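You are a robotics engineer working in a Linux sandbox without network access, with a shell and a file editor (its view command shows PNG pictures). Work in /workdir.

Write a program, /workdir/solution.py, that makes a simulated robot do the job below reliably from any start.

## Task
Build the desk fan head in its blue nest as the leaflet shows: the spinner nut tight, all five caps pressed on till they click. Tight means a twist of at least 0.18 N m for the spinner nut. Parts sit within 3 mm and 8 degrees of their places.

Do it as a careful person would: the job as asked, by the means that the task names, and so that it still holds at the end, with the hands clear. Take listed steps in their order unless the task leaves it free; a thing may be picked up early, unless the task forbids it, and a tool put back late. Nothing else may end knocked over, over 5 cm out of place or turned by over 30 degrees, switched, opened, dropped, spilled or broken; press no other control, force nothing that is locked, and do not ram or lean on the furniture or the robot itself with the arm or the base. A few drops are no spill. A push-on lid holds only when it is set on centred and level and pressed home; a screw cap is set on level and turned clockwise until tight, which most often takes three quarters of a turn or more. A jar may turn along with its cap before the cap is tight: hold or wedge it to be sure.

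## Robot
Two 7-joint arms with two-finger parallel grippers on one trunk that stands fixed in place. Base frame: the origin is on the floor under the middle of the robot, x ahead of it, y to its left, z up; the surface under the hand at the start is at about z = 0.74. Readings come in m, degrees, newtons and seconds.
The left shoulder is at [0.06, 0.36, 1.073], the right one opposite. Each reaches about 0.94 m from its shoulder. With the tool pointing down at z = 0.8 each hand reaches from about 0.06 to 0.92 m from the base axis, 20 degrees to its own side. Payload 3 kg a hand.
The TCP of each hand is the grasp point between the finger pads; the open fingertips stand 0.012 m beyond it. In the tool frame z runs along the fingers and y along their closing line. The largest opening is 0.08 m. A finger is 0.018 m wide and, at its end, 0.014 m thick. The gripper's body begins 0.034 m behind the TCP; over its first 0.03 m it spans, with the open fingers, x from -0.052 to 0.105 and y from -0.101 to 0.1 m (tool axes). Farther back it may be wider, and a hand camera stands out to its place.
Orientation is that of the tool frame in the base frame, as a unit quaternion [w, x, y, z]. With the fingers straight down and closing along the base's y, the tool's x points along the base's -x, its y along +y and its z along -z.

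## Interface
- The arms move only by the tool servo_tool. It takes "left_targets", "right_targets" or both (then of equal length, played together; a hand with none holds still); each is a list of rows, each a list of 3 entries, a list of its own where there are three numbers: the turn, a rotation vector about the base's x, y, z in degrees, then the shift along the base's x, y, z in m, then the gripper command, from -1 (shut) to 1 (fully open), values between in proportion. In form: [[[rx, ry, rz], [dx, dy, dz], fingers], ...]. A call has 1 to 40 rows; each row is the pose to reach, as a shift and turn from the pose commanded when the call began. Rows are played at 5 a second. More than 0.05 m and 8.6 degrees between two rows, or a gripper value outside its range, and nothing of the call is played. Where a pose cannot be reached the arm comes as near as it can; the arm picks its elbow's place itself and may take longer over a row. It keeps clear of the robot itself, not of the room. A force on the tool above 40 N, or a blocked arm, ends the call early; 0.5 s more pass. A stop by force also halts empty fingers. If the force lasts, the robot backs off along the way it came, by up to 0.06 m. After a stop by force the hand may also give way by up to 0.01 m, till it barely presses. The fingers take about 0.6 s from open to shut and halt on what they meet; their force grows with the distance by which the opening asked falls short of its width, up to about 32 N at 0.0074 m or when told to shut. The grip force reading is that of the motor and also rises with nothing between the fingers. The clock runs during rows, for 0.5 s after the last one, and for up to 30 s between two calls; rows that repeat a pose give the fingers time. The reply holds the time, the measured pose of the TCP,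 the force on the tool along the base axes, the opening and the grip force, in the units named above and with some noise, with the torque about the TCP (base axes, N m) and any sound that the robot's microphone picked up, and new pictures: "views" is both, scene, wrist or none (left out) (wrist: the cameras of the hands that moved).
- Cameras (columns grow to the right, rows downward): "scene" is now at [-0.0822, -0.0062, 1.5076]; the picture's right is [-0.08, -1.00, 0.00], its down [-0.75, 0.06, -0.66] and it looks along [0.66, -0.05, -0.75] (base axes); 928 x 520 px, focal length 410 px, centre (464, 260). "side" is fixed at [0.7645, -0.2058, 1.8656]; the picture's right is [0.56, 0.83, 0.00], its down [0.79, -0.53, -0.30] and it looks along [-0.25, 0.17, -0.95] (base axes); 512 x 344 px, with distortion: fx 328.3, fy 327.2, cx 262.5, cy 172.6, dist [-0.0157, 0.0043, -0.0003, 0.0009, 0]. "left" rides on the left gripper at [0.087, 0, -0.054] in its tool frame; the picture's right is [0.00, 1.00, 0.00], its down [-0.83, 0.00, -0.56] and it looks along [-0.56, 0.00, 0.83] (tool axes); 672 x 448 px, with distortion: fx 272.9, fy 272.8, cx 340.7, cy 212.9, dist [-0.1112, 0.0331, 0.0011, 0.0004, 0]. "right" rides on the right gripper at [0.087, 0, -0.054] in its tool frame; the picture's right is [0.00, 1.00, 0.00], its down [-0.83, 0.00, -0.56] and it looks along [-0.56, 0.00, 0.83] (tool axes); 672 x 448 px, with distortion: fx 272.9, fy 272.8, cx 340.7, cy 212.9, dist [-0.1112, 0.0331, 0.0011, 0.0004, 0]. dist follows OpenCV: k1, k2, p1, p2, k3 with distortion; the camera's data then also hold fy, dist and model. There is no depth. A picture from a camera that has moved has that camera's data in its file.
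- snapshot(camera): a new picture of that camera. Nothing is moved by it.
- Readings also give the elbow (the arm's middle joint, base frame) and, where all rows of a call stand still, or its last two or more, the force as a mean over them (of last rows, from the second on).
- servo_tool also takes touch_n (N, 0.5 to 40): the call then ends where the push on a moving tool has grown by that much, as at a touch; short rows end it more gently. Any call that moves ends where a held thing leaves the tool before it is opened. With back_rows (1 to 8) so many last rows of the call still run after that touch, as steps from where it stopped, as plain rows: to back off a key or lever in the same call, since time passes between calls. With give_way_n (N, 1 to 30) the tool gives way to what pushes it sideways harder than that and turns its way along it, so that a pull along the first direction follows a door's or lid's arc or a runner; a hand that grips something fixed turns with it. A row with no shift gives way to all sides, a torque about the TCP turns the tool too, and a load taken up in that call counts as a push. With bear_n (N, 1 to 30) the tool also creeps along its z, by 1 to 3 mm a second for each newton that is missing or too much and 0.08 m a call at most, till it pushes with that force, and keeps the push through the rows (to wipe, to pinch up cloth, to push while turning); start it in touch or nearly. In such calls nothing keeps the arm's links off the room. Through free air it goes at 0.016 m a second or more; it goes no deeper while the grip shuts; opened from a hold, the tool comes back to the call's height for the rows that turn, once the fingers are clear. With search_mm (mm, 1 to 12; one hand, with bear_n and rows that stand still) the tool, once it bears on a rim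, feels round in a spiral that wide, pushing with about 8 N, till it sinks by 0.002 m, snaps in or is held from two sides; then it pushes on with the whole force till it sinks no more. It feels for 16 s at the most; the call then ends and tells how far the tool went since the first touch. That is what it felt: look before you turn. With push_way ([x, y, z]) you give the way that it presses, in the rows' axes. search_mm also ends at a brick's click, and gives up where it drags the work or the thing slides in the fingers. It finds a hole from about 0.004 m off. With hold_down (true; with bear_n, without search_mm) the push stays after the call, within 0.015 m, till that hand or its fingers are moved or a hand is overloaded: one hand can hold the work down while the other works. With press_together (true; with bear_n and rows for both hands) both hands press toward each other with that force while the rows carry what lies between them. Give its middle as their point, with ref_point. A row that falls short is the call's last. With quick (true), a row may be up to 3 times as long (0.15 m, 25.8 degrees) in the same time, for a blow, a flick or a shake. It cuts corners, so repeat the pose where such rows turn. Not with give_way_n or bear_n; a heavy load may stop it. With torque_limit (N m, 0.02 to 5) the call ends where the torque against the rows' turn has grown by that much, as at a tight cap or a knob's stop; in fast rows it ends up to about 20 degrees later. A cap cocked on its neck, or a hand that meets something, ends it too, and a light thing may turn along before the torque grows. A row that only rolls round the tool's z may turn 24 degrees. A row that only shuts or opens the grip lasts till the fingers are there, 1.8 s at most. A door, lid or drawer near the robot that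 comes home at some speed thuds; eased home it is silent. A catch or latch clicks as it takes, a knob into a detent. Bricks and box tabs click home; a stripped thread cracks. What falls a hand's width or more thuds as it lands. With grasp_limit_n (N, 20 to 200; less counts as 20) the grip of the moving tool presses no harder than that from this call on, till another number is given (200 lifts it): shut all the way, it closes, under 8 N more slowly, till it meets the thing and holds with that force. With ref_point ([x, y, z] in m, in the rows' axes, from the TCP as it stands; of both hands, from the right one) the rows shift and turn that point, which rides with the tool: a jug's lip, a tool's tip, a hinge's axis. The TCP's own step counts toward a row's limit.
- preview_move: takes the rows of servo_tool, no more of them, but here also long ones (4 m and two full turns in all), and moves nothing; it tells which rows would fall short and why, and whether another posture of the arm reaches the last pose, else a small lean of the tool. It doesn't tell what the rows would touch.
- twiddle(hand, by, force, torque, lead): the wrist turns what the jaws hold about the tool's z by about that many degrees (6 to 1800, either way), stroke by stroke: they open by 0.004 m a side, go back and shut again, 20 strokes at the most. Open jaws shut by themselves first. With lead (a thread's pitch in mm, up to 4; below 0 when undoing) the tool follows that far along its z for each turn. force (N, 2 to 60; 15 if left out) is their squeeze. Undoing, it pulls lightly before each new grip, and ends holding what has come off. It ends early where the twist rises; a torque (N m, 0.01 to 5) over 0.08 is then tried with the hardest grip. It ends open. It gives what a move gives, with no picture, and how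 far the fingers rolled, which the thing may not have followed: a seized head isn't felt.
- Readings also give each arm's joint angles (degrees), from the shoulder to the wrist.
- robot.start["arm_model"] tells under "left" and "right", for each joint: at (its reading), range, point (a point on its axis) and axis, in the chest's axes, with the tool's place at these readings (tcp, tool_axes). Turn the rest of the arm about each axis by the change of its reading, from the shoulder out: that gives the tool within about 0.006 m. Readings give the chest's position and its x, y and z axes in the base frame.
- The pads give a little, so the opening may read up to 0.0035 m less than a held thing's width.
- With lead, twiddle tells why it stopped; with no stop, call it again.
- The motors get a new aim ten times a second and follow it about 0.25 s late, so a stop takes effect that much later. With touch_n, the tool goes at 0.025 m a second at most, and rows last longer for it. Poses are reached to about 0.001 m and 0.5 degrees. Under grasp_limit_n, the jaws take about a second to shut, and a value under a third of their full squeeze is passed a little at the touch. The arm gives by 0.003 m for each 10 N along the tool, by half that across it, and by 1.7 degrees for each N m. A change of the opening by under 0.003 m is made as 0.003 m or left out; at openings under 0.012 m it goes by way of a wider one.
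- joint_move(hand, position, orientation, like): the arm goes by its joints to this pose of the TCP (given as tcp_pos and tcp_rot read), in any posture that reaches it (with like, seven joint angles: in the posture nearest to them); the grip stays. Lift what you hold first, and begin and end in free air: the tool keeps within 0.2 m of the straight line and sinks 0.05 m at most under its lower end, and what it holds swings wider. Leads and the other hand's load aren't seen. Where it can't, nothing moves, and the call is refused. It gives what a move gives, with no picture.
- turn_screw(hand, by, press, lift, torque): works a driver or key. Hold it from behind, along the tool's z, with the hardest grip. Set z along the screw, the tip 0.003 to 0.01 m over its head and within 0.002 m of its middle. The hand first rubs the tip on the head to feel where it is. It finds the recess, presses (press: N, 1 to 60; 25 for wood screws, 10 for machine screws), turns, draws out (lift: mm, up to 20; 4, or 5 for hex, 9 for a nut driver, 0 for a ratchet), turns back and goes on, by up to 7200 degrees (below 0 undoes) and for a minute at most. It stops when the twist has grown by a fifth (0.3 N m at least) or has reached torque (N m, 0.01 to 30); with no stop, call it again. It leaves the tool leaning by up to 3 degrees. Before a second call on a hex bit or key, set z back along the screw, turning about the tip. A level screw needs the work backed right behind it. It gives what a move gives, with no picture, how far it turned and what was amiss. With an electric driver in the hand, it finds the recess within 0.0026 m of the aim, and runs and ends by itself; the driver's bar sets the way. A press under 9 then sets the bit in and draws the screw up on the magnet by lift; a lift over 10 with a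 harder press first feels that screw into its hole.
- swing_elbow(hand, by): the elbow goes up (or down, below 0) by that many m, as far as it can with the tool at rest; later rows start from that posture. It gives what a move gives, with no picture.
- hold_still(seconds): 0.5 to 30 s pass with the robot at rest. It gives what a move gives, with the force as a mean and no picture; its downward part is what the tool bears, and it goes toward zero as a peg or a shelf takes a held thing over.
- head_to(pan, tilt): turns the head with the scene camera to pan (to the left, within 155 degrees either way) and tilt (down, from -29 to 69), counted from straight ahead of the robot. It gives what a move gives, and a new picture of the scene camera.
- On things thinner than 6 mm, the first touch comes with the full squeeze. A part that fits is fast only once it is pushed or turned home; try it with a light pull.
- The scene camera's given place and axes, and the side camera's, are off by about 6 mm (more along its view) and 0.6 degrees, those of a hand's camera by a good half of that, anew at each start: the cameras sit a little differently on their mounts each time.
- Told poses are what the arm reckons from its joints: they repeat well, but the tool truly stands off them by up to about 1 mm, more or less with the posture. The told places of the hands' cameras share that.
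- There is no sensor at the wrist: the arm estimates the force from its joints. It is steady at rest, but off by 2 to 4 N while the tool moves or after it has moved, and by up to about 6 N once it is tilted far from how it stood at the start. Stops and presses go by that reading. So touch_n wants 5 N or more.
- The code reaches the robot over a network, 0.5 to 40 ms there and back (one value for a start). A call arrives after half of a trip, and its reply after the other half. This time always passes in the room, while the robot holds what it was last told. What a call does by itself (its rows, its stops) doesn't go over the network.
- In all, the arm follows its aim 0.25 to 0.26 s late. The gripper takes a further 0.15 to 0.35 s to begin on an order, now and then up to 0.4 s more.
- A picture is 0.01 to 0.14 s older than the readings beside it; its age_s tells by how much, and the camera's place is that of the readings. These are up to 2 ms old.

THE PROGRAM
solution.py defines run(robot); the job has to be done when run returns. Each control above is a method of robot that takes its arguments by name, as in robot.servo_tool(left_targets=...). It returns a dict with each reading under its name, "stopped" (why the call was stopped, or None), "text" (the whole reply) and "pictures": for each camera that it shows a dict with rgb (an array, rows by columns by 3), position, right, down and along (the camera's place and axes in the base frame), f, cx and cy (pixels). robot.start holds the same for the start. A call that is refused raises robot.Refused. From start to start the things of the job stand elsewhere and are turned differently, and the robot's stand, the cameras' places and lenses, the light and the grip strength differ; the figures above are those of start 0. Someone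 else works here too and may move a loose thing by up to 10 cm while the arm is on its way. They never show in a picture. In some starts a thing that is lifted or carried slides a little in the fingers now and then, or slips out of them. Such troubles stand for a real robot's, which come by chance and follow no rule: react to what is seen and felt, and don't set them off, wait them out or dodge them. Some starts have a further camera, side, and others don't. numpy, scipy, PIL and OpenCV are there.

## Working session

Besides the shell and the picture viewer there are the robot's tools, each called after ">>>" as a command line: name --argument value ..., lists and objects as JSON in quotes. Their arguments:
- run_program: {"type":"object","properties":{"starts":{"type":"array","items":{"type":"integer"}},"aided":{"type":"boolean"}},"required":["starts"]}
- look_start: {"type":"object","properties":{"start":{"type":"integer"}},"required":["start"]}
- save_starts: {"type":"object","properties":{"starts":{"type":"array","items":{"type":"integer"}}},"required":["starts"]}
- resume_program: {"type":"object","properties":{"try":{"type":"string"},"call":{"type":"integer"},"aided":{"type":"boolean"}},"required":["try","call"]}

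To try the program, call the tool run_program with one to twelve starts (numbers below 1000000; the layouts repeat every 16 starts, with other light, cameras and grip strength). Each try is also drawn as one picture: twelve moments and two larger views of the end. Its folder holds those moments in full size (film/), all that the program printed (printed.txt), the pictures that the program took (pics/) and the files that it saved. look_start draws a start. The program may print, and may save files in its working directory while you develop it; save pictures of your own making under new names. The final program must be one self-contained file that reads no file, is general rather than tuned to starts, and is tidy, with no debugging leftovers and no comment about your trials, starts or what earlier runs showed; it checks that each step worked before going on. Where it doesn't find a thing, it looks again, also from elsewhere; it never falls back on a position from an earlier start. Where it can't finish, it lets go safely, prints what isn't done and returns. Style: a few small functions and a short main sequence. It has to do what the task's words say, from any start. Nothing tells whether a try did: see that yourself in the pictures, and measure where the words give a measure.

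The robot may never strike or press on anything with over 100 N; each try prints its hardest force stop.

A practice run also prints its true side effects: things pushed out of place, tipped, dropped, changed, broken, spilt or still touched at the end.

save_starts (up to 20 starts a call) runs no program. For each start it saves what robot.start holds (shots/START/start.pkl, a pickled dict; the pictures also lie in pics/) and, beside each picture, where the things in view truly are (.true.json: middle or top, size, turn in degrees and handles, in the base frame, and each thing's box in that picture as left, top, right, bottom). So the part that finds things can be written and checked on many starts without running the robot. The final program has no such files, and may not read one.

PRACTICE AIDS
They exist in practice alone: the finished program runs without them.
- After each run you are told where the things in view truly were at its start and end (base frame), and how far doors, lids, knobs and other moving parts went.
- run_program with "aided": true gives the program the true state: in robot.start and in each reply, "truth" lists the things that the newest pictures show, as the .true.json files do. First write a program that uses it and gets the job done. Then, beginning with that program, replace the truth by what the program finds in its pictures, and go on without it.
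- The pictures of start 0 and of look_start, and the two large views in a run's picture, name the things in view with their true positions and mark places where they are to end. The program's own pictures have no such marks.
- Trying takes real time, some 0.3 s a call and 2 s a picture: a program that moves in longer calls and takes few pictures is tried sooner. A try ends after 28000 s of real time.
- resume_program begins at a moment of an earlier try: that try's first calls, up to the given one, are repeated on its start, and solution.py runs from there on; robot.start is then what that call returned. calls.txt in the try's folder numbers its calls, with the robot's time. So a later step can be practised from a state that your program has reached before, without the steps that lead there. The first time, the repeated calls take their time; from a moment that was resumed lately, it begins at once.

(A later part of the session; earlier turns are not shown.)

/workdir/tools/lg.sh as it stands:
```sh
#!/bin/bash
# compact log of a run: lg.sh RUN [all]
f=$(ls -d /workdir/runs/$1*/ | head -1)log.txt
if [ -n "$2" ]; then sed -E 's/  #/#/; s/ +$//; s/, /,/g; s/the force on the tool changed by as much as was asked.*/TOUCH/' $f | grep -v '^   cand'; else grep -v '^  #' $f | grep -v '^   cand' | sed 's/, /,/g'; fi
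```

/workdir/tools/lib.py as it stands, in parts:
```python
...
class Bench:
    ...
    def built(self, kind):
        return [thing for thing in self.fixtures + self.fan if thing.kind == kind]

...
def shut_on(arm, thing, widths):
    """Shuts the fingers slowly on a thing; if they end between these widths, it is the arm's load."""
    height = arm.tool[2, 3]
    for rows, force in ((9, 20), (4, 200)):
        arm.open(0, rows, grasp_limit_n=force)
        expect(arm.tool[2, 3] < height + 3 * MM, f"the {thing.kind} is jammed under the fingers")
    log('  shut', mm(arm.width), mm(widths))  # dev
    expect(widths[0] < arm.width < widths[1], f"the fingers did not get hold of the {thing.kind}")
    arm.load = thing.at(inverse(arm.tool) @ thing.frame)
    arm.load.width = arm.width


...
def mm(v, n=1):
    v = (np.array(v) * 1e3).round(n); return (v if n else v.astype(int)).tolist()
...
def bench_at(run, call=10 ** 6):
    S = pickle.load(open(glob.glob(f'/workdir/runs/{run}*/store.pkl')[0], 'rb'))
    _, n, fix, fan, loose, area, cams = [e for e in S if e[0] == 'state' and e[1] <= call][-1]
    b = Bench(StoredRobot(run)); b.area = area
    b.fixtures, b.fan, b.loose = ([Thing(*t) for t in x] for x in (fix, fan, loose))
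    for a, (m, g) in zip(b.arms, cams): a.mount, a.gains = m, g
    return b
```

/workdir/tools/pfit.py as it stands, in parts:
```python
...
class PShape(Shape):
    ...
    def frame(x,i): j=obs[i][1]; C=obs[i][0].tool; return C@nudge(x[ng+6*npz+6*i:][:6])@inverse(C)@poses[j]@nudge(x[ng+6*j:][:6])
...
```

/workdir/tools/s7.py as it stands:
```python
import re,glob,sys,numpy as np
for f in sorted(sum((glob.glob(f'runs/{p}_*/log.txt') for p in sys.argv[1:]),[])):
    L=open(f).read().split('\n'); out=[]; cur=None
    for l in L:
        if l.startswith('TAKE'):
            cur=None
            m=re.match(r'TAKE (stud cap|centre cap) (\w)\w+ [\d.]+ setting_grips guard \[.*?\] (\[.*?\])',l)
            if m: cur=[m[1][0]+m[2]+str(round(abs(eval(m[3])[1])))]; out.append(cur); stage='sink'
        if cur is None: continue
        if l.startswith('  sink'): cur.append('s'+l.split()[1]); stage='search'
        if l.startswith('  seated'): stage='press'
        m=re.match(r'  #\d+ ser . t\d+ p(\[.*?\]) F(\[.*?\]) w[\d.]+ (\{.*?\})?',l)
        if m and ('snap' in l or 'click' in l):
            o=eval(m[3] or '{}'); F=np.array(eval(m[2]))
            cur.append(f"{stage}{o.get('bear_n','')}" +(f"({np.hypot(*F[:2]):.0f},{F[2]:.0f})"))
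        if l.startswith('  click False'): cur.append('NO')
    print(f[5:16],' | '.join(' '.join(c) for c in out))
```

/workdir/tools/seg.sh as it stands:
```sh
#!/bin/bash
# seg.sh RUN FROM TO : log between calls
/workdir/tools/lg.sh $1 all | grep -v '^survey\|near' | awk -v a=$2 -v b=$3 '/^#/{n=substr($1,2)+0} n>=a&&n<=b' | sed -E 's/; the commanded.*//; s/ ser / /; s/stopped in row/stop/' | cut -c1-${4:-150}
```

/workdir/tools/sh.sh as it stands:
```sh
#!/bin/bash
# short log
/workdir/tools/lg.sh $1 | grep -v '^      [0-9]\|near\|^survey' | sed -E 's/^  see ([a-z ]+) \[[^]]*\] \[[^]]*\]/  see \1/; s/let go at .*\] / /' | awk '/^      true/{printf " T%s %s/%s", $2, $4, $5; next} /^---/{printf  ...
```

```bash
cd /workdir; python3 tools/s7.py 051; python3 tools/s6.py 051 | sed 's/fingers did not get hold of/NOHOLD/; s/blade has slipped out of th/SLIP/; s/_start/_/'; tools/sh.sh 051_start59 | cut -c1-220 | sed -n '1,75p'
```

```text
051_start56 sl8 | sr8 s4.3 press22(7,22) | sr0 s-0.8 press15(5,14) | sl8 s5.0 press15(6,14) | sr8 s-0.9 press15(8,14) | cr8 | cr0 s1.3 press22(4,22)
051_start57 sr8 s4.2 press15(6,14) | sl0 s-0.4 press22(6,22) | sr8 s4.6 press22(3,22) | sr8 s-0.5 press22(9,23) | cr0 s1.1 press22(7,22)
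051_start58 sr0 s5.8 press22(10,22) | sl0 s-0.9 press22(5,22) | sr8 s6.5 press22(7,22) | sl8 s-0.5 press22(9,22) | cr0 s1.6 press22(8,22)
051_start59 
051_start60 sr0 s-0.8 press15(8,15) | sl0 s-1.2 press15(8,16) | sr8 s5.3 press15(4,14) | sr16 s4.2 press15(14,9) | cr0 s2.3 press15(2,14)
051_start61 sr0 s-1.2 press22(5,22) | sr8 s-1.1 press15(6,14) | sr8 s4.4 press22(11,22) | sr16 s5.1 press22(5,21) | cr0 | cr0 s2.3 press15(4,15)
051_start62 sl8 s-0.6 press15(6,15) | sr0 s-0.6 press22(9,23) | sr16 s-0.2 press22(5,22) | sr16 s-0.3 press22(12,22) | cr0 s1.4 press22(5,21)
051_start63 sr0 s-0.7 press22(10,24) | sr0 s-0.9 press22(8,22) | sr0 s-0.1 press22(7,22) | sr8 s-1.0 press22(6,22) | cr8 s1.0 press22(6,24)
051_62 #522   up 0.67 z 13 ag0.74 6/5 pad[0,-1,3] y[-0.0,1.0,-0.1] lean24 exp12 got12 dz0.0 ok 0.85 1.0
051_56 #557   up 0.92 z 15 ag0.75 65/65 pad[3,-7,7] y[0.0,0.4,0.9] lean0 exp17 got16 dz0.1 ok 0.92 1.0
051_58 #721   up 1.00 z 10 ag0.83 47/47 pad[-4,-2,10] y[-0.2,-0.6,-0.7] lean24 exp18 got0 dz0.0 NOHOLD
051_58 #762   up 1.00 z 10 ag0.83 47/47 pad[-4,0,10] y[-0.5,-0.5,-0.7] lean36 exp20 got19 dz0.5 ok 0.87 1.0
051_59 #448   up 1.00 z 10 ag0.72 47/46 pad[3,0,3] y[0.0,-0.7,-0.7] lean24 exp22 got12 dz0.4 ok 0.87 1.0
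051_60 #530   up 1.00 z 10 ag0.76 47/46 pad[4,0,3] y[-0.0,-0.7,-0.7] lean24 exp22 got12 dz0.1 ok 0.85 1.0
051_61 #475   up 1.00 z 10 ag0.69 47/47 pad[4,0,3] y[-0.0,-0.7,-0.7] lean12 exp22 got12 dz0.3 ok 0.86 1.0
051_58 #601   up 1.00 z 10 ag0.78 47/47 pad[1,0,3] y[-0.0,0.7,0.7] lean0 exp23 got12 dz0.3 ok 0.85 1.0
051_59 #406   up 1.00 z 10 ag0.62 47/47 pad[1,0,3] y[-0.0,0.7,0.7] lean12 exp23 got0 dz0.4 NOHOLD
051_57 #409   up 0.93 z  7 ag0.8 62/62 pad[0,0,3] y[-0.0,-0.5,-0.9] lean0 exp25 got25 dz-0.1 ok 0.93 1.0
051_62 #403   up 0.76 z  6 ag0.78 76/77 pad[0,-1,3] y[-0.0,-0.2,-1.0] lean0 exp25 got25 dz0.1 ok 0.88 1.0
051_59 #574   up 0.83 z  8 ag0.76 65/65 pad[0,1,2] y[0.3,-0.4,-0.9] lean0 exp26 got26 dz0.1 ok 0.86 1.0
051_62 #642   up 1.00 z 10 ag0.77 47/46 pad[37,-4,12] y[0.2,-0.7,-0.6] lean12 exp45 got44 dz0.0 ok 0.98 1.0
051_63 #694   up 1.00 z 10 ag0.73 47/47 pad[37,-3,11] y[-0.0,0.7,0.7] lean12 exp45 got45 dz0.0 ok 0.97 1.0
051_63 #421   up 0.76 z  6 ag0.8 81/81 pad[24,-1,8] y[1.0,0.0,0.0] lean0 exp58 got57 dz0.1 ok 0.87 1.0
051_63 #536   up 1.00 z 10 ag0.85 47/46 pad[23,0,7] y[1.0,-0.2,0.2] lean0 exp59 got58 dz0.0 ok 1.0 1.0
051_63 #650   up 1.00 z 10 ag0.83 47/48 pad[23,0,7] y[-0.9,0.0,-0.4] lean0 exp59 got53 dz1.3 blade is caught on somethin
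051_60 #713   up 0.96 z 10 ag0.73 43/43 pad[22,-3,0] y[1.0,-0.2,-0.2] lean12 exp60 got59 dz0.0 ok 0.92 1.0
051_57 #529   up 0.99 z 11 ag0.79 39/40 pad[25,-2,5] y[-0.9,-0.0,-0.4] lean0 exp62 got60 dz0.1 ok 0.99 1.0

mount left [87.8,-0.2,-56.2] [89.9,0.1,-34.1] 0.93
mount right [86.9,2.2,-56.7] [89.9,-0.0,-34.0] 0.93
#39 |TAKE spacer right 0.8 setting back lean 8.0
 see spacer 0.78 0.84 3 [446.1,-516.0,739.5] [0.0,0.0,0.0] T[0.9,-0.0,0.1] 0/0 | shut 22.8 [21.5,26.0]
 load spacer [0.4,-0.1,-0.0] [0.0,-0.6,-0.1] 0.88 w 22.8 tcp [-0.1,0.0,14.4] [179.9,7.3,180.0] T[-0.5,-0.3,0.9] 0/1
 load spacer [0.1,0.1,-3.0] [-0.0,0.3,0.0] 0.76 w 22.3 tcp [-0.3,-0.0,17.4] [179.9,7.7,180.0] T[-1.0,-0.1,0.6] 0/0
 base back [-0.2,0.3,-0.8] [-0.0,0.0,0.0] 0.77 3 0.3 | sink -1.7 [-0.1,0.1]
 seated spacer [-1.0,-0.0,0.4] [0.0,-0.9,-0.2] 0.91 T[0.4,0.2,-0.5] 0/1
#74 |TAKE hub left 0.8 setting back lean 8.0
 see hub 0.84 0.84 3 [438.1,-321.1,739.4] [-10.1,0.0,-0.0] T[0.7,1.2,0.6] 0/0 | shut 52.3 [50.1,54.6]
 load hub [0.1,-0.1,0.3] [0.1,-0.2,-0.1] 0.93 w 52.3 tcp [0.2,0.1,16.6] [-165.0,7.7,179.9] T[-1.0,0.3,0.5] 0/0
 load hub [-0.6,-0.2,0.3] [-0.0,0.1,-0.1] 0.92 w 52.3 tcp [0.7,0.2,16.4] [-165.0,7.8,179.8] T[-0.8,0.2,0.2] 0/0
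 base back [-0.3,-0.2,0.2] [0.0,0.0,0.0] 0.77 3 0.4 | sink 0.3 [0.3,-0.3]
 seated hub [-0.0,-0.3,0.2] [-0.3,-0.1,-0.1] 0.9 T[-0.8,-0.1,0.0] 0/0
#112 |TAKE blade right 0.8 root hub lean -1.7
 see blade 0.79 0.74 3 [397.8,265.3,762.0] [0.0,2.2,-2.4] T[-1.1,0.4,0.3] 3/3 | shut 11.5 [9.2,13.7]
 load blade [0.2,0.0,0.0] [-0.2,-0.5,0.2] 0.61 w 11.5 tcp [8.9,0.1,17.7] [-179.7,-0.3,-179.5] T[-1.0,-0.3,0.0] 2/3
 load blade [-0.2,0.1,0.2] [-0.2,0.3,0.1] 0.58 w 11.5 tcp [9.0,0.1,17.6] [-179.5,-0.0,-179.5] T[-0.4,0.1,0.4] 0/0
 base hub [-1.2,-0.2,-0.5] [-0.3,0.0,0.0] 0.87 3 0.0 | sink -0.0 [0.4,-0.1]
 seated blade [0.1,0.3,-0.1] [0.1,1.8,-0.1] 0.77 T[-1.2,0.2,1.0] 2/2
#150 |TAKE blade right 1.0 root hub lean -2.2
 see blade 0.79 0.73 3 [397.6,215.4,762.3] [-0.1,2.4,-2.7] T[-1.0,0.3,0.0] 3/4 | shut 11.5 [9.2,13.7]
 load blade [0.4,0.1,-0.3] [-0.2,-0.2,-0.0] 0.63 w 11.5 tcp [9.1,-0.0,18.0] [-179.7,-0.4,179.9] T[-1.0,-0.3,0.2] 3/4
 load blade [-0.1,0.1,0.1] [0.1,-0.5,-0.2] 0.58 w 11.5 tcp [9.3,-0.2,17.8] [-179.8,-0.9,179.7] T[-0.4,-0.1,-0.0] 1/1
 base hub [1.5,-0.1,0.3] [0.3,-0.0,-0.0] 0.84 3 0.0 | sink -0.3 [0.3,0.2]
 seated blade [0.0,-0.3,-0.4] [-0.3,1.9,0.6] 0.65 T[-1.3,0.0,1.0] 2/2
#187 |TAKE blade left 0.5 <lambda> rack lean 0.0
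 see blade 0.73 0.68 3 [494.3,263.3,749.8] [-96.1,17.1,-44.3] T[-0.7,0.1,-0.2] 47/47 | shut 15.6 [10.0,13.0]
FAILED the fingers did not get hold of the blade
#230 |TAKE blade right 0.8 <lambda> rack lean 0.0
 see blade 0.73 0.65 3 [496.2,248.1,749.4] [-142.5,17.0,-44.5] T[-1.0,0.3,0.5] 47/47 | shut 12.0 [10.0,13.0]
 load blade [-1.3,0.8,2.0] [-8.1,-6.8,45.1] 0.55 w 12.0 tcp [7.5,0.2,3.9] [-179.2,6.4,-179.9] T[-0.4,1.0,0.1] 6/6 | shut 11.5 [10.0,13.0]
 load blade [-1.1,-0.0,0.2] [0.2,-2.2,0.6] 0.55 w 11.5 tcp [6.7,0.0,12.9] [-179.3,4.1,-179.4] T[-0.2,-0.7,0.2] 5/4
 load blade [-0.1,-0.1,0.5] [-0.7,1.1,0.1] 0.54 w 11.5 tcp [6.6,0.2,12.5] [-178.6,5.2,-179.3] T[0.1,0.4,-0.0] 5/5
 load blade [0.1,0.0,-0.4] [-0.2,0.3,-0.1] 0.53 w 11.5 tcp [6.4,0.2,12.9] [-178.4,5.5,-179.4] T[-0.8,-0.1,0.4] 0/0
 base rack [1.4,-0.6,0.0] [-0.1,-0.0,-0.0] 0.59 3 0.2 | sink -1.8 [-0.3,-0.2]
 seated blade [0.6,0.2,-0.1] [-0.1,1.8,-1.4] 0.73 T[-1.6,0.6,0.9] 3/2
#271 |TAKE blade right 2.5 root hub lean -1.8
 see blade 0.84 0.8 3 [397.5,265.4,762.0] [-0.1,2.2,-2.2] T[-0.9,0.4,0.3] 3/3 | shut 11.5 [9.2,13.7]
 load blade [0.4,0.1,0.1] [0.0,-0.0,-0.1] 0.63 w 11.5 tcp [8.4,-0.1,17.2] [179.8,0.3,179.7] T[-0.9,0.3,0.7] 3/3
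 load blade [-0.0,0.0,-0.0] [-0.2,0.1,-0.1] 0.63 w 11.5 tcp [8.4,-0.1,17.2] [180.0,0.4,179.6] T[-0.9,0.2,0.7] 0/0
 base hub [-0.8,-0.8,-0.2] [-0.2,-0.0,-0.0] 0.78 3 1.3 | sink -0.3 [0.6,0.2]
 seated blade [0.2,-0.4,-0.1] [-1.8,1.7,0.1] 0.72 T[-1.2,0.5,0.9] 2/2
#308 |TAKE blade left 2.3 <lambda> rack lean 0.0
 see blade 0.79 0.81 3 [631.4,302.4,749.6] [136.2,16.8,-43.6] T[0.2,-0.3,-0.1] 47/46 | shut 12.0 [10.0,13.0]
 load blade [1.3,-1.6,4.0] [-7.2,-7.4,43.5] 0.6 w 12.0 tcp [4.1,0.0,1.5] [-0.1,-6.5,-179.5] T[0.8,-0.7,0.5] 7/6 | shut 11.5 [10.0,13.0]
 load blade [3.0,-0.1,-1.4] [-0.3,-1.1,1.1] 0.58 w 11.5 tcp [2.2,0.1,12.7] [0.2,-5.3,179.4] T[0.3,0.2,0.7] 6/5
 load blade [-0.1,0.1,-0.2] [0.0,-0.1,0.3] 0.66 w 11.5 tcp [2.3,0.1,12.9] [0.2,-5.2,179.2] T[0.5,-0.6,0.4] 6/5
 load blade [-0.2,0.0,0.2] [0.0,0.4,0.1] 0.64 w 11.5 tcp [2.3,0.1,12.7] [0.2,-5.6,179.1] T[0.3,-0.4,0.5] 1/0
 base rack [-1.4,0.3,-0.2] [0.0,-0.0,0.0] 0.63 3 0.2 | sink -1.3 [0.3,-0.2]
 seated blade [0.3,-0.2,0.1] [0.2,1.6,-1.1] 0.74 T[0.4,-0.4,0.8] 2/2
#352 |TAKE blade left 2.0 root hub lean -1.6
 see blade 0.8 0.83 3 [397.9,15.2,762.0] [-0.1,2.0,-0.7] T[-1.2,-0.2,0.2] 2/2 | shut 11.5 [9.2,13.7]
 load blade [0.3,-0.1,-0.0] [0.0,-0.7,-0.1] 0.71 w 11.5 tcp [8.9,0.0,18.0] [-179.8,-0.6,179.7] T[-1.7,0.5,0.6] 2/2
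 load blade [0.1,-0.0,-0.2] [-0.0,-0.2,-0.1] 0.71 w 11.5 tcp [8.9,0.0,18.2] [-179.8,-0.8,179.6] T[-1.1,-0.0,1.2] 0/0
 base hub [-0.6,1.9,-0.5] [-1.7,0.0,0.0] 0.89 3 1.1 | sink 0.1 [-0.1,-0.3]
 seated blade [0.3,0.1,0.1] [-0.5,1.9,0.0] 0.73 T[-1.6,-0.2,1.2] 2/2
#389 |TAKE blade right 0.6 any None lean 12.0
 see blade 0.62 0.65 3 [398.1,375.4,750.1] [75.8,17.1,-44.1] T[-0.4,0.2,-0.4] 47/47 | shut 0.0 [9.2,30.1]
FAILED the fingers did not get hold of the blade
#433 |TAKE blade left 1.6 any None lean 24.0
 see blade 0.72 0.75 3 [399.1,395.2,749.9] [5.2,16.8,-43.4] T[0.9,0.2,0.2] 47/46 | shut 12.0 [8.8,30.0]
 load blade [-0.1,0.9,2.1] [-10.0,-11.1,44.6] 0.44 w 12.0 tcp [6.3,0.1,6.4] [-0.6,22.1,179.7] T[2.0,0.3,0.4] 2/2 |PUT lean 22.8 | short 0.2 T[1.1,-0.5,-0.6] 47/46
 lies [573.4,313.8,750.1] [37.7,17.0,-43.1] 0.87 1.0
#467 |TAKE blade left 0.4 <lambda> rack lean 0.0
 see blade 0.77 0.72 3 [575.0,314.8,749.2] [37.5,16.7,-43.9] T[-0.9,-0.5,-0.3] 47/46 | shut 12.0 [10.0,13.0]
 load blade [1.0,-0.3,3.3] [-6.9,-6.2,44.5] 0.59 w 12.0 tcp [4.9,0.1,3.3] [-179.4,7.4,-179.7] T[-1.1,0.2,-0.1] 7/7 | shut 11.5 [10.0,13.0]
 load blade [2.0,0.0,0.1] [0.2,-2.7,0.4] 0.55 w 11.5 tcp [3.3,0.1,12.3] [-179.6,4.7,-179.3] T[-0.4,0.0,0.2] 5/5
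 load blade [-0.4,0.1,0.1] [-0.1,0.0,0.1] 0.58 w 11.5 tcp [3.7,-0.0,12.2] [-179.6,4.7,-179.2] T[-0.9,-0.3,0.3] 5/5
 load blade [-0.0,-0.1,-0.0] [-0.1,0.2,0.1] 0.63 w 11.5 tcp [3.7,0.1,12.2] [-179.4,4.9,-179.0] T[-0.8,0.1,0.5] 0/0
 base rack [1.9,-0.8,-0.2] [-0.0,-0.0,0.0] 0.64 3 0.4 | sink -1.7 [-0.8,0.2]
 seated blade [0.7,0.1,-0.1] [-0.3,1.7,0.4] 0.71 T[-2.2,0.1,1.0] 2/2
#514 |TAKE blade right 2.5 root hub lean -1.7
 see blade 0.79 0.76 3 [397.7,15.4,761.9] [-0.1,1.9,0.1] T[-1.0,-0.3,0.3] 2/2 | shut 11.5 [9.2,13.7]
```

```bash
cd /workdir && tools/sh.sh 051_start59 | cut -c1-200 | sed -n '80,200p' | grep -v '^ spot' | head -60; n=$(grep -B1 'FAILED the blade has slipped' runs/051_start59/log.txt | head -1 | awk '{print substr($1,2)}'); tools/seg.sh 051_start59 $((n-8)) $((n+3)) 220
```

```text
#592 |TAKE blade right 0.6 <lambda> rack lean 0.0
 see blade 0.77 0.66 3 [537.6,-532.5,749.8] [136.8,17.1,-44.2] T[-1.0,-0.1,-0.4] 47/47 | shut 12.0 [10.0,13.0]
 load blade [1.1,0.2,3.2] [-8.1,-6.5,45.7] 0.52 w 12.0 tcp [4.6,0.0,3.1] [-178.8,6.6,-179.1] T[-0.1,0.4,0.8] 6/7 | shut 11.5 [10.0,13.0]
 load blade [1.4,-0.2,0.5] [0.3,-1.2,-0.6] 0.63 w 11.5 tcp [4.1,-0.0,12.8] [-179.3,5.5,-179.7] T[-0.6,-0.2,0.2] 5/6
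 load blade [-0.1,0.1,-0.0] [-0.0,-0.4,0.0] 0.58 w 11.5 tcp [4.3,-0.1,12.8] [-179.2,5.1,-179.6] T[0.4,0.3,-0.4] 5/5
 load blade [0.2,-0.2,-0.2] [-0.0,0.3,0.1] 0.69 w 11.5 tcp [4.0,0.1,13.0] [-179.2,5.4,-179.5] T[0.1,-0.2,-0.3] 0/0
 base rack [1.3,-0.5,-0.1] [0.0,-0.0,0.0] 0.68 3 0.1 | sink -1.4 [-0.2,-0.4]
 seated blade [0.7,0.5,-0.2] [-0.3,1.8,-1.4] 0.86 T[-1.5,0.3,0.9] 3/2
#639 |TAKE blade right 3.1 root hub lean -1.8
 see blade 0.78 0.81 3 [397.8,115.4,761.6] [-0.2,1.8,-2.2] T[-1.1,0.4,0.5] 3/3 | shut 11.5 [9.2,13.7]
 load blade [0.6,0.0,0.2] [-0.1,0.0,-0.0] 0.65 w 11.5 tcp [8.1,-0.0,17.4] [-180.0,0.3,179.7] T[-1.4,-0.2,0.6] 3/3
 load blade [-0.2,0.0,0.1] [0.0,0.0,0.0] 0.54 w 11.5 tcp [8.3,-0.1,17.3] [180.0,0.3,179.7] T[-1.7,-0.3,0.7] 0/0
 base hub [0.2,-1.9,0.4] [-0.5,0.0,-0.0] 0.77 3 1.7 | sink -0.3 [0.5,0.1]
 seated blade [0.1,-0.1,-0.3] [0.1,2.1,0.3] 0.7 T[-1.3,-0.1,1.3] 2/2
FAILED no blade can be taken
FAILED no blade can be taken
#722 |TAKE back left 0.0 any None lean 0.0
 see back 0.51 0.6 3 [554.1,-120.7,739.7] [0.5,-0.0,-0.0] | shut 7.4 [5.2,9.7]
 load back [0.1,-0.7,-0.4] [-0.1,-0.4,-0.4] 0.57 w 7.4 tcp [0.6,0.2,108.0] [120.3,-0.5,-179.7] |PUT lean -0.5 | short 1.9
 lies [584.6,372.6,731.5] [-0.7,0.1,-0.1] 1.0 1.0
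 tracked blade [602.5,381.8,810.5] [27.4,1.9,-0.1] 0.8 3 T[-1.0,0.5,0.7] 2/2
#793 |TAKE back left 0.5 setting nest lean 8.1
 see back 0.56 0.56 3 [584.2,373.1,731.5] [-0.7,0.1,-0.1] | shut 7.2 [5.2,9.7]
 load back [0.9,0.6,0.5] [-0.1,-0.4,0.3] 0.5 w 7.2 tcp [-0.2,0.0,108.3] [15.2,8.3,179.7]
 load back [0.0,-0.0,0.0] [-0.2,0.0,0.1] 0.5 w 7.2 tcp [-0.3,0.2,108.3] [15.4,8.3,179.7]
 base nest [0.0,0.4,1.1] [-0.6,-0.0,-0.0] 0.77 3 0.0 | sink -0.8 [-0.2,0.0]
 seated back [0.6,0.7,0.1] [0.4,-0.8,0.6] 0.61
#830 |TAKE blade left 2.6 root hub lean -1.6
 see blade 0.0 0.0 3 [600.6,381.9,810.4] [28.1,0.9,-0.6] T[-279.2,-383.0,-0.2] 2/1
FAILED the blade is not where it was
FAILED no blade can be taken
 tracked blade [] 0 3
FAILED no blade can be taken
FAILED no blade can be taken
 tracked stud cap [443.7,-121.1,739.1] [0.0,0.0,0.0] 0.92 3 T[1.3,0.1,0.9] 0/0
FAILED no blade can be taken
#980 |TAKE back left 0.1 any None lean 0.0
 see back 0.54 0.6 3 [554.5,-120.0,739.3] [0.1,-0.0,-0.0] | shut 7.4 [5.2,9.7]
 load back [0.6,0.0,0.1] [-0.0,-0.3,0.1] 0.58 w 7.4 tcp [0.2,0.2,107.3] [-179.9,-0.4,-179.9] |PUT lean -0.4 | short 1.9
 lies [554.9,402.0,731.7] [0.6,-0.2,-0.0] 1.0 1.0
 tracked blade [572.6,411.5,810.3] [28.3,2.0,-0.2] 0.77 3 T[-1.0,0.5,0.9] 2/2
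#1051 |TAKE back left 0.1 setting nest lean 0.2
 see back 0.51 0.52 3 [555.0,402.0,731.4] [0.7,-0.2,-0.0] | shut 7.4 [5.2,9.7]
 load back [-0.1,0.8,-0.5] [-0.6,-0.1,0.3] 0.48 w 7.4 tcp [0.0,-0.3,108.0] [-149.3,-0.1,-179.9]
 load back [0.7,0.1,-0.3] [-0.5,-0.1,-0.1] 0.47 w 7.4 tcp [-0.4,-0.6,108.3] [-148.8,-0.2,179.9]
 base nest [0.3,-0.3,0.1] [0.2,-0.0,0.0] 0.77 3 0.0 | sink 21.3 [0.1,0.0]
 searched 19.9 [-0.2,-0.5]
FAILED the back does not go in |PUT lean -0.2 | short 2.7
 lies [525.9,268.3,732.4] [-1.3,-0.2,0.1] 1.0 1.0
#1131 |TAKE back left 0.1 setting nest lean 0.1
 see back 0.24 0.25 3 [526.5,268.0,731.5] [-2.0,-0.2,0.1]
FAILED the back is not where it was
#1166 |TAKE back left 0.3 setting nest lean -0.2
 see back 0.24 0.27 3 [525.3,268.4,731.3] [-1.5,-0.2,0.1]
FAILED the back is not where it was
#1201 |TAKE back left 0.2 setting nest lean -0.2
 see back 0.25 0.32 3 [525.5,267.8,731.5] [-2.0,-0.2,0.1]
FAILED the back is not where it was
#1236 |TAKE back left 0.2 setting nest lean -0.2
 see back 0.25 0.3 3 [525.9,268.1,731.6] [-2.0,-0.2,0.1]
#527 r t880 p[408.4,14.8,823.9] F[0.8,-1.5,-0.1] w19.9
  see blade [-1.2,0.3,0.8] [0.1,0.2,-0.4] 0.79 0.76 3 [397.7,15.4,761.9] [-0.1,1.9,0.1]
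      true [-1.0,-0.3,0.3] tilt 2 2
#529 r t882 p[408.5,14.8,823.9] F[0.8,-1.7,-0.2] w19.9
#530 r t883 p[407.0,15.0,823.9] F[0.0,-1.5,-0.3] w19.9
#531 r t885 p[407.2,15.0,779.1] F[-0.3,-1.1,0.7] w19.9 {'touch_n': 7}
#532 r t888 p[407.2,15.0,779.1] F[-0.5,-1.3,0.5] w11.5 {'grasp_limit_n': 20}
#533 r t890 p[407.2,15.0,779.1] F[-0.2,-1.0,0.4] w11.5 {'grasp_limit_n': 200}
  shut 11.5 [9.2,13.7]
#534 r t890 p[407.2,15.2,793.6] F[-1.4,-1.4,-0.8] w11.5
#535 r t892 p[406.7,15.4,901.9] F[-0.4,0.0,-0.6] w0.0  stop 4 (right hand): the held thing left the tool
FAILED the blade has slipped out of the fingers
#536 r t894 p[406.8,15.6,901.5] F[-0.6,0.1,-0.1] w10.1  heard: thud
#537 r t894 p[406.5,15.5,916.3] F[0.1,-2.3,-1.2] w10.1
#538 r t896 p[406.4,15.2,990.4] F[-0.2,-1.2,-0.4] w10.1
```

```bash
cd /workdir && cat tools/s3.py; for r in 031 035 045 051; do python3 tools/s3.py $r; done | cut -c1-200; python3 - <<'EOF'
import sys; sys.path.insert(0,'/workdir/tools')
from lib import *
for s in range(56,64):
    b=bench_at(f'051_start{s}',50); print(s, mm(b.area,0), mm(b.built('nest')[0].frame[:2,3],0), mm(b.built('rack')[0].frame[:2,3],0), [mm(l.frame[:2,3],0) for l in b.built('leaflet')])
EOF
```

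```text
import re,glob,numpy as np,sys
for f in sorted(glob.glob(f'runs/{sys.argv[1]}_*/log.txt')):
    L=open(f).read().split('\n'); call=0; out=[]; n=0; take=''
    for i,l in enumerate(L):
        m=re.match(r'  #(\d+)',l)
        if m: call=m[1]
        if l.startswith('TAKE'): n+=1; take=l
        if 'slipped' in l: out.append(f'{n}:{call} SLIP {take[5:13]}')
        m=re.match(r'  load ([a-z ]+) (\[.*?\]) (\[.*?\]) ([\d.]+) w ([\d.]+) tcp (.*)',l)
        if m and not L[i-1].startswith('  shut'):
            d=np.array(eval(m[2])); a=np.array(eval(m[3])); tr=np.array(eval(re.search(r'\[.*\]',L[i+1])[0])) if 'true' in L[i+1] else np.zeros(3)
            if abs(d[2])>1.5 or np.linalg.norm(d)>3 or np.abs(a).max()>5: out.append(f"{n}:{call} {m[1]}{'*' if 'lambda' in take else ''} {m[2]}{m[3]} {m[4]} t{tr}".replace(', ',','))
    print(f.split('/')[1],n,'\n   '.join(['']+out))
031_start17 33 
031_start18 29 
031_start20 18 
031_start21 14 
031_start22 25 
031_start23 34 
   15:619 SLIP blade le
   21:866 SLIP blade le
   27:1106 ring [0.3,0.4,-2.1][-0.4,-0.3,-0.2] 0.4 t[-0.6 -0.1 -1. ]
031_start24 24 
031_start28 1 
035_start19 1 
   1:67 SLIP spacer r
035_start25 25 
035_start26 23 
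   10:387 blade [-3.7,-0.1,-4.2][0.2,11.0,-0.1] 0.39 t[ 0.5  0.  -5.8]
   10:397 blade [-5.5,0.2,1.1][0.3,11.3,0.1] 0.43 t[ 6.  -0.6 -1.2]
   18:757 SLIP blade le
   19:799 SLIP blade le
   20:840 SLIP blade le
   22:923 blade* [-3.1,-0.5,-7.9][-0.5,13.7,-0.5] 0.45 t[-0.1  0.   2.3]
   22:933 blade* [0.0,0.3,3.7][0.4,4.3,-0.2] 0.66 t[-0.8  0.5  1.1]
035_start27 23 
   22:933 stud cap [0.5,-0.1,-3.1][0.0,-0.3,-0.1] 0.92 t[-0.1  0.9  0.9]
   23:972 SLIP stud cap
035_start29 21 
035_start30 25 
   25:1085 stud cap [5.6,-0.1,-0.9][-0.0,-1.5,-0.1] 0.62 t[-4.6  0.3  2.9]
035_start31 44 
   16:670 blade* [-3.5,0.2,0.5][0.2,4.6,0.0] 0.54 t[ 2.4 -0.1 -0.5]
   22:893 SLIP stud cap
   23:936 SLIP stud cap
   25:1012 SLIP stud cap
   28:1152 stud cap [-0.0,0.1,-6.0][-0.0,0.1,0.1] 0.29 t[-10.9  -0.5   5.6]
   28:1162 stud cap [4.8,0.3,-5.7][0.0,-0.7,0.3] 0.38 t[-13.9   0.1  11.8]
   29:1218 stud cap [3.6,-0.2,-2.8][-0.0,0.2,-0.1] 0.62 t[-2.9  0.8  2.7]
035_start36 31 
035_start37 31 
   20:790 blade* [0.7,-0.1,-2.3][0.3,2.4,-0.1] 0.48 t[-1.3 -0.   1.4]
   27:1064 stud cap [2.0,-0.0,-0.3][-0.0,-9.2,-0.0] 0.71 t[-1.   0.1  1.4]
035_start44 30 
   9:378 blade* [-5.0,0.3,2.0][0.6,0.1,-0.5] 0.52 t[ 3.2 -0.3 -1.5]
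045_start48 25 
   10:402 SLIP blade ri
   24:1024 stud cap [-2.8,-0.0,-0.5][0.0,9.1,-0.0] 0.64 t[ 0.7 -0.1  0.7]
045_start49 44 
   24:983 SLIP blade ri
045_start50 24 
   16:679 ring [0.6,0.3,-6.3][-0.2,-1.1,0.1] 0.63 t[-0.7 -0.6  0.1]
   17:756 ring [0.6,0.2,-4.9][0.1,-0.9,0.1] 0.78 t[0.5 0.7 0.3]
   23:1018 SLIP centre c
045_start51 25 
   15:624 blade* [-4.3,0.0,1.6][-0.1,1.1,-0.1] 0.65 t[ 1.1  0.8 -0. ]
045_start52 30 
045_start53 31 
   18:724 SLIP blade ri
045_start54 27 
   11:461 blade* [-2.3,-0.2,-0.4][-0.3,8.2,-0.2] 0.61 t[ 0.1 -0.1  0. ]
045_start55 29 
051_start56 26 
   6:259 blade* [2.3,-0.0,-2.2][-1.2,-0.9,0.5] 0.64 t[0.8 1.  0.2]
   25:1074 SLIP centre c
051_start57 24 
051_start58 30 
   1:59 SLIP spacer r
   15:656 blade* [-3.5,0.2,0.4][0.6,4.1,-0.5] 0.54 t[ 1.6 -0.4 -1.3]
   23:959 SLIP ring lef
   25:1040 guard [0.2,0.2,-1.8][-0.1,-0.4,0.3] 0.62 t[ 0.1 -0.9 -0.5]
051_start59 27 
   1:67 spacer [0.1,0.1,-3.0][-0.0,0.3,0.0] 0.76 t[-1.  -0.1  0.6]
   13:535 SLIP blade ri
051_start60 28 
051_start61 23 
051_start62 27 
   9:365 blade [1.4,-0.2,-2.6][0.0,-1.3,-0.4] 0.65 t[-1.8 -0.   2.3]
051_start63 28 
   5:219 blade [-3.8,0.2,-1.7][-0.1,10.3,0.2] 0.49 t[ 1.6 -0.  -4.4]
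   5:229 blade [-2.5,0.4,2.0][0.5,10.0,0.4] 0.54 t[ 3.4 -0.9 -1.4]
56 [[380, 905], [-669, 531]] [605, -69] [467, 191] [[829, -47]]
57 [[429, 954], [-626, 579]] [654, -21] [515, 239] [[898, 32]]
58 [[430, 955], [-675, 530]] [655, -70] [517, 190] [[907, -13]]
59 [[330, 855], [-725, 480]] [555, -120] [416, 141] [[811, -67]]
60 [[529, 1054], [-675, 535]] [754, -70] [616, 191] [[1010, -81]]
61 [[429, 954], [-826, 379]] [654, -221] [517, 39] [[914, -316]]
62 [[536, 1056], [-674, 531]] [756, -69] [618, 190] [[1012, -40]]
63 [[380, 905], [-776, 434]] [605, -171] [468, 89] [[837, -218]]
```

View /workdir/runs/051_start59/film.png

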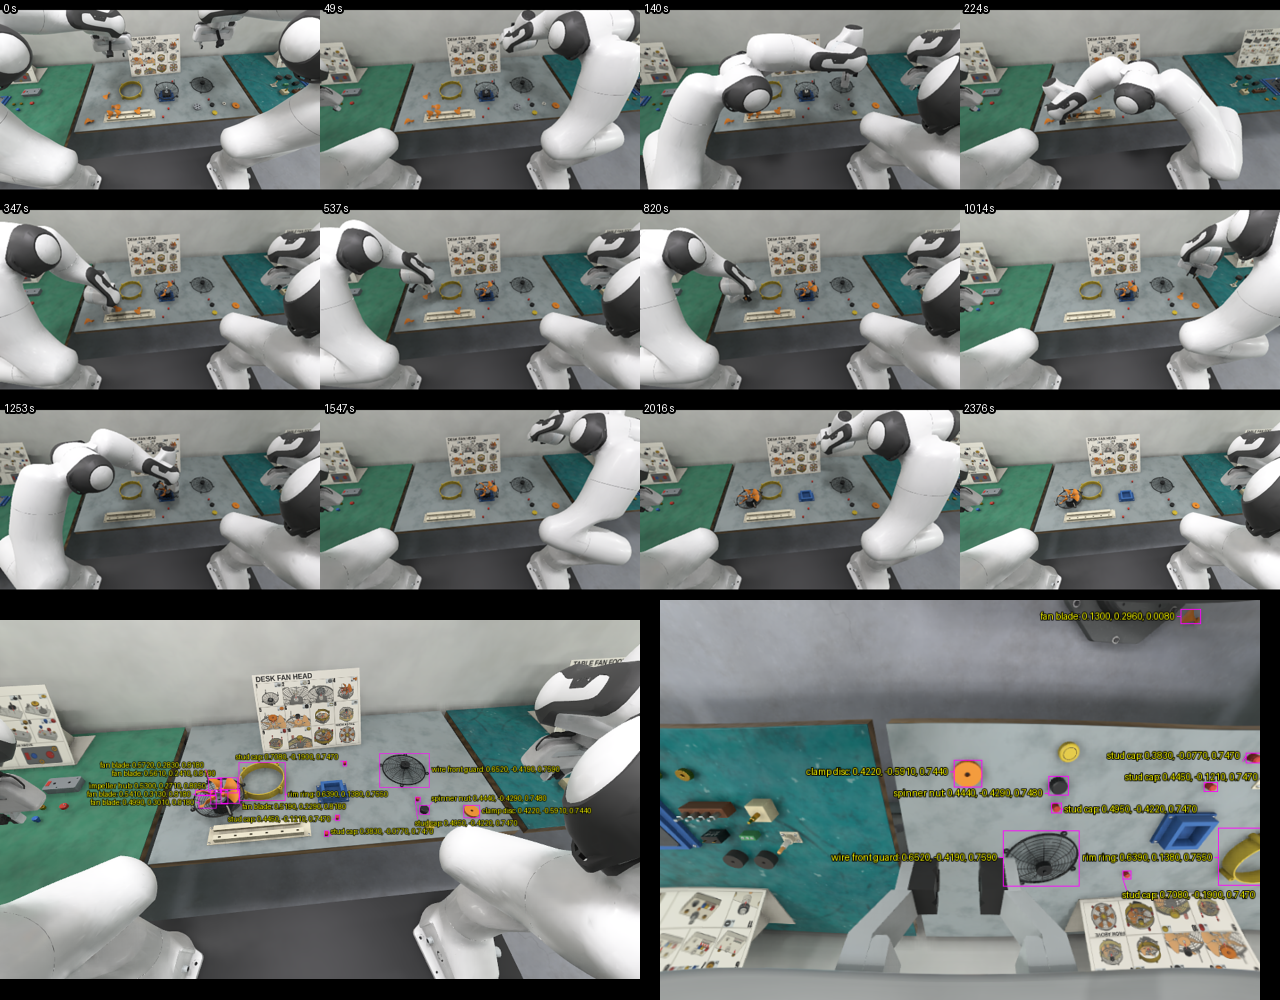

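```bash
cd /workdir && for s in 56 60 61; do tools/sh.sh 051_start$s | cut -c1-200 | grep -B5 -A1 'cannot be set in'; echo; done; tools/sh.sh 051_start58 | cut -c1-200 | sed -n '3,22p'; for s in 59 62 63; do tools/sh.sh 051_start$s | cut -c1-200 | grep -B2 'did not get hold'; done; tools/seg.sh 051_start63 650 656 200
```

```text
#396 |TAKE blade left 0.8 <lambda> rack lean 0.0
 see blade 0.75 0.68 3 [465.0,432.4,749.5] [-54.1,17.1,-44.4] T[-0.8,-0.4,-0.1] 47/47 | shut 12.0 [10.0,13.0]
 load blade [-1.3,-2.9,6.1] [-1.8,-1.9,43.6] 0.69 w 12.0 tcp [6.6,0.0,0.1] [179.6,14.6,179.3] T[0.6,0.9,0.1] 14/14 | shut 12.2 [10.0,13.0]
 load blade [2.7,-0.6,0.4] [0.2,-1.4,0.1] 0.67 w 12.2 tcp [3.2,-0.1,9.1] [179.4,13.3,179.5] T[0.3,0.7,0.2] 13/13
 load blade [-0.3,0.0,0.0] [-0.1,-0.1,0.2] 0.65 w 12.0 tcp [3.6,-0.0,9.1] [179.5,13.2,179.7] T[0.3,0.5,1.0] 13/13
FAILED the blade cannot be set in as it is held |PUT lean 0.0 | short 0.1 T[-0.9,0.2,0.6] 47/47
 lies [545.9,486.7,749.2] [-89.4,16.8,-44.3] 0.86 1.0

#549 |TAKE blade left 0.9 <lambda> rack lean 0.0
 see blade 0.78 0.69 3 [762.9,318.5,749.7] [157.4,17.1,-44.0] T[-0.8,-0.1,-0.2] 47/47 | shut 11.9 [10.0,13.0]
 load blade [0.0,0.3,2.7] [-8.5,-7.1,44.3] 0.61 w 11.9 tcp [5.9,0.1,4.0] [-179.1,5.9,179.7] T[-1.1,0.4,0.6] 6/6 | shut 11.9 [10.0,13.0]
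 load blade [6.1,0.4,4.2] [1.2,8.3,0.7] 0.53 w 11.9 tcp [-2.6,0.1,9.1] [179.7,14.0,-179.6] T[-5.2,0.3,0.6] 15/14
 load blade [-0.6,0.0,0.2] [0.2,0.7,0.1] 0.66 w 11.9 tcp [-2.1,0.1,8.9] [179.6,14.7,-179.6] T[-4.8,0.7,0.6] 15/15
FAILED the blade cannot be set in as it is held |PUT lean 0.0 | short 0.0 T[-1.2,0.8,0.7] 47/47
 lies [739.9,424.8,749.5] [-85.5,16.9,-44.2] 0.85 1.0

#310 |TAKE blade right 1.1 <lambda> rack lean 0.0
 see blade 0.73 0.68 3 [586.9,25.2,749.8] [84.3,17.0,-44.2] T[-0.2,0.1,0.0] 47/47 | shut 12.0 [10.0,13.0]
 load blade [3.0,0.2,2.8] [-8.1,-7.5,45.3] 0.57 w 12.0 tcp [3.3,0.1,4.3] [-179.4,6.1,-179.6] T[-0.3,0.1,0.3] 5/6 | shut 12.0 [10.0,13.0]
 load blade [6.7,0.0,9.1] [0.2,10.0,-0.5] 0.62 w 12.0 tcp [-2.6,0.1,4.3] [-179.8,16.2,-179.9] T[0.3,-0.1,0.6] 16/16
 load blade [-0.1,0.1,-0.0] [0.2,-0.8,0.0] 0.62 w 12.0 tcp [-2.4,0.0,4.3] [-180.0,15.5,-179.9] T[1.1,-0.2,-0.1] 17/16
FAILED the blade cannot be set in as it is held |PUT lean 0.0 | short 0.2 T[-0.2,-0.5,-0.2] 47/47
 lies [652.5,113.6,749.5] [149.4,17.0,-44.2] 0.86 1.0

mount right [89.0,3.6,-56.4] [90.0,0.1,-34.2] 0.97
#39 |TAKE spacer right 4.6 any None lean -6.0
 see spacer 0.75 0.71 3 [793.1,-48.7,740.0] [0.0,0.0,0.0] T[-0.1,0.7,-0.4] 0/0 | shut 22.9 [21.5,26.0]
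 load spacer [0.9,0.0,0.0] [0.0,0.3,-0.0] 0.7 w 22.9 tcp [-5.9,-0.0,14.4] [-180.0,-5.7,179.9] T[-0.9,-0.3,0.3] 0/0 |PUT lean -5.7
FAILED the spacer has slipped out of the fingers
 spot spacer [571.1,-60.0,745.0] 0.28
 spot spacer [595.1,249.0,745.0] 0.27
 spot spacer [742.1,-507.0,745.0] 0.25
 tracked spacer [] 0 3
 tracked spacer [] 0 3
 tracked spacer [] 0 3
#121 |TAKE spacer right 4.6 any None lean -6.0
 see spacer 0.9 0.84 3 [786.9,-41.6,751.6] [-118.7,88.2,-102.3] T[-0.5,0.7,-0.4] 90/90
#134 |TAKE back right 0.0 any None lean -0.0
 see back 0.78 0.91 3 [654.9,-70.2,740.0] [-0.2,0.0,-0.0] | shut 7.3 [5.2,9.7]
 load back [0.3,0.4,-0.1] [-0.0,-0.2,0.2] 0.75 w 7.3 tcp [0.0,0.1,99.8] [-105.0,-0.1,-180.0] |PUT lean -0.1 | short 1.4
 lies [585.1,-625.2,731.9] [-0.2,-0.1,-0.0] 1.0 1.0
#171 |TAKE spacer right 8.4 any None lean 12.0
 see spacer 0.82 1.0 3 [787.3,-40.7,751.8] [-109.6,84.5,-93.1] T[-0.2,-0.2,-0.5] 90/90 | shut 9.0 [3.6,18.9] |PUT lean -12.0 | short 0.3 T[3.4,-5.5,0.7] 90/87
FAILED the spacer is not where it was put
#187 |TAKE blade left 0.5 <lambda> rack lean 0.0
 see blade 0.73 0.68 3 [494.3,263.3,749.8] [-96.1,17.1,-44.3] T[-0.7,0.1,-0.2] 47/47 | shut 15.6 [10.0,13.0]
FAILED the fingers did not get hold of the blade
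--
#389 |TAKE blade right 0.6 any None lean 12.0
 see blade 0.62 0.65 3 [398.1,375.4,750.1] [75.8,17.1,-44.1] T[-0.4,0.2,-0.4] 47/47 | shut 0.0 [9.2,30.1]
FAILED the fingers did not get hold of the blade
#259 |TAKE blade left 0.3 <lambda> rack lean 0.0
 see blade 0.72 0.69 3 [743.7,377.6,749.5] [-140.4,17.1,-44.2] T[-0.1,-0.3,0.1] 47/47 | shut 14.0 [10.0,13.0]
FAILED the fingers did not get hold of the blade
#113 |TAKE blade left 0.3 <lambda> rack lean 0.0
 see blade 0.76 0.7 3 [546.4,292.7,750.3] [30.1,17.4,-44.0] T[-0.6,1.0,0.2] 47/47 | shut 6.2 [10.0,13.0]
FAILED the fingers did not get hold of the blade
#650 l t1084 p[423.6,-64.0,753.9] F[-0.1,0.9,0.7] w68.2 {'touch_n': 7}
#651 l t1087 p[423.6,-64.3,755.2] F[-1.8,2.0,5.4] w53.0 {'grasp_limit_n': 20}
#652 l t1088 p[423.8,-64.4,755.2] F[-1.4,2.5,4.9] w52.7 {'grasp_limit_n': 200}
  shut 52.7 [23.6,68.1]
#653 l t1089 p[422.9,-64.1,768.6] F[-0.4,0.8,0.2] w30.7  stop 2 (left hand): the held thing left the tool
#654 l t1091 p[422.9,-64.0,768.9] F[-0.2,0.3,-0.4] w57.7
#655 l t1092 p[422.8,-64.4,780.4] F[-0.5,0.3,-0.4] w57.7
#656 l t1093 p[422.7,-64.0,810.4] F[-0.6,0.8,0.1] w57.7
FAILED the blade is caught on something
```

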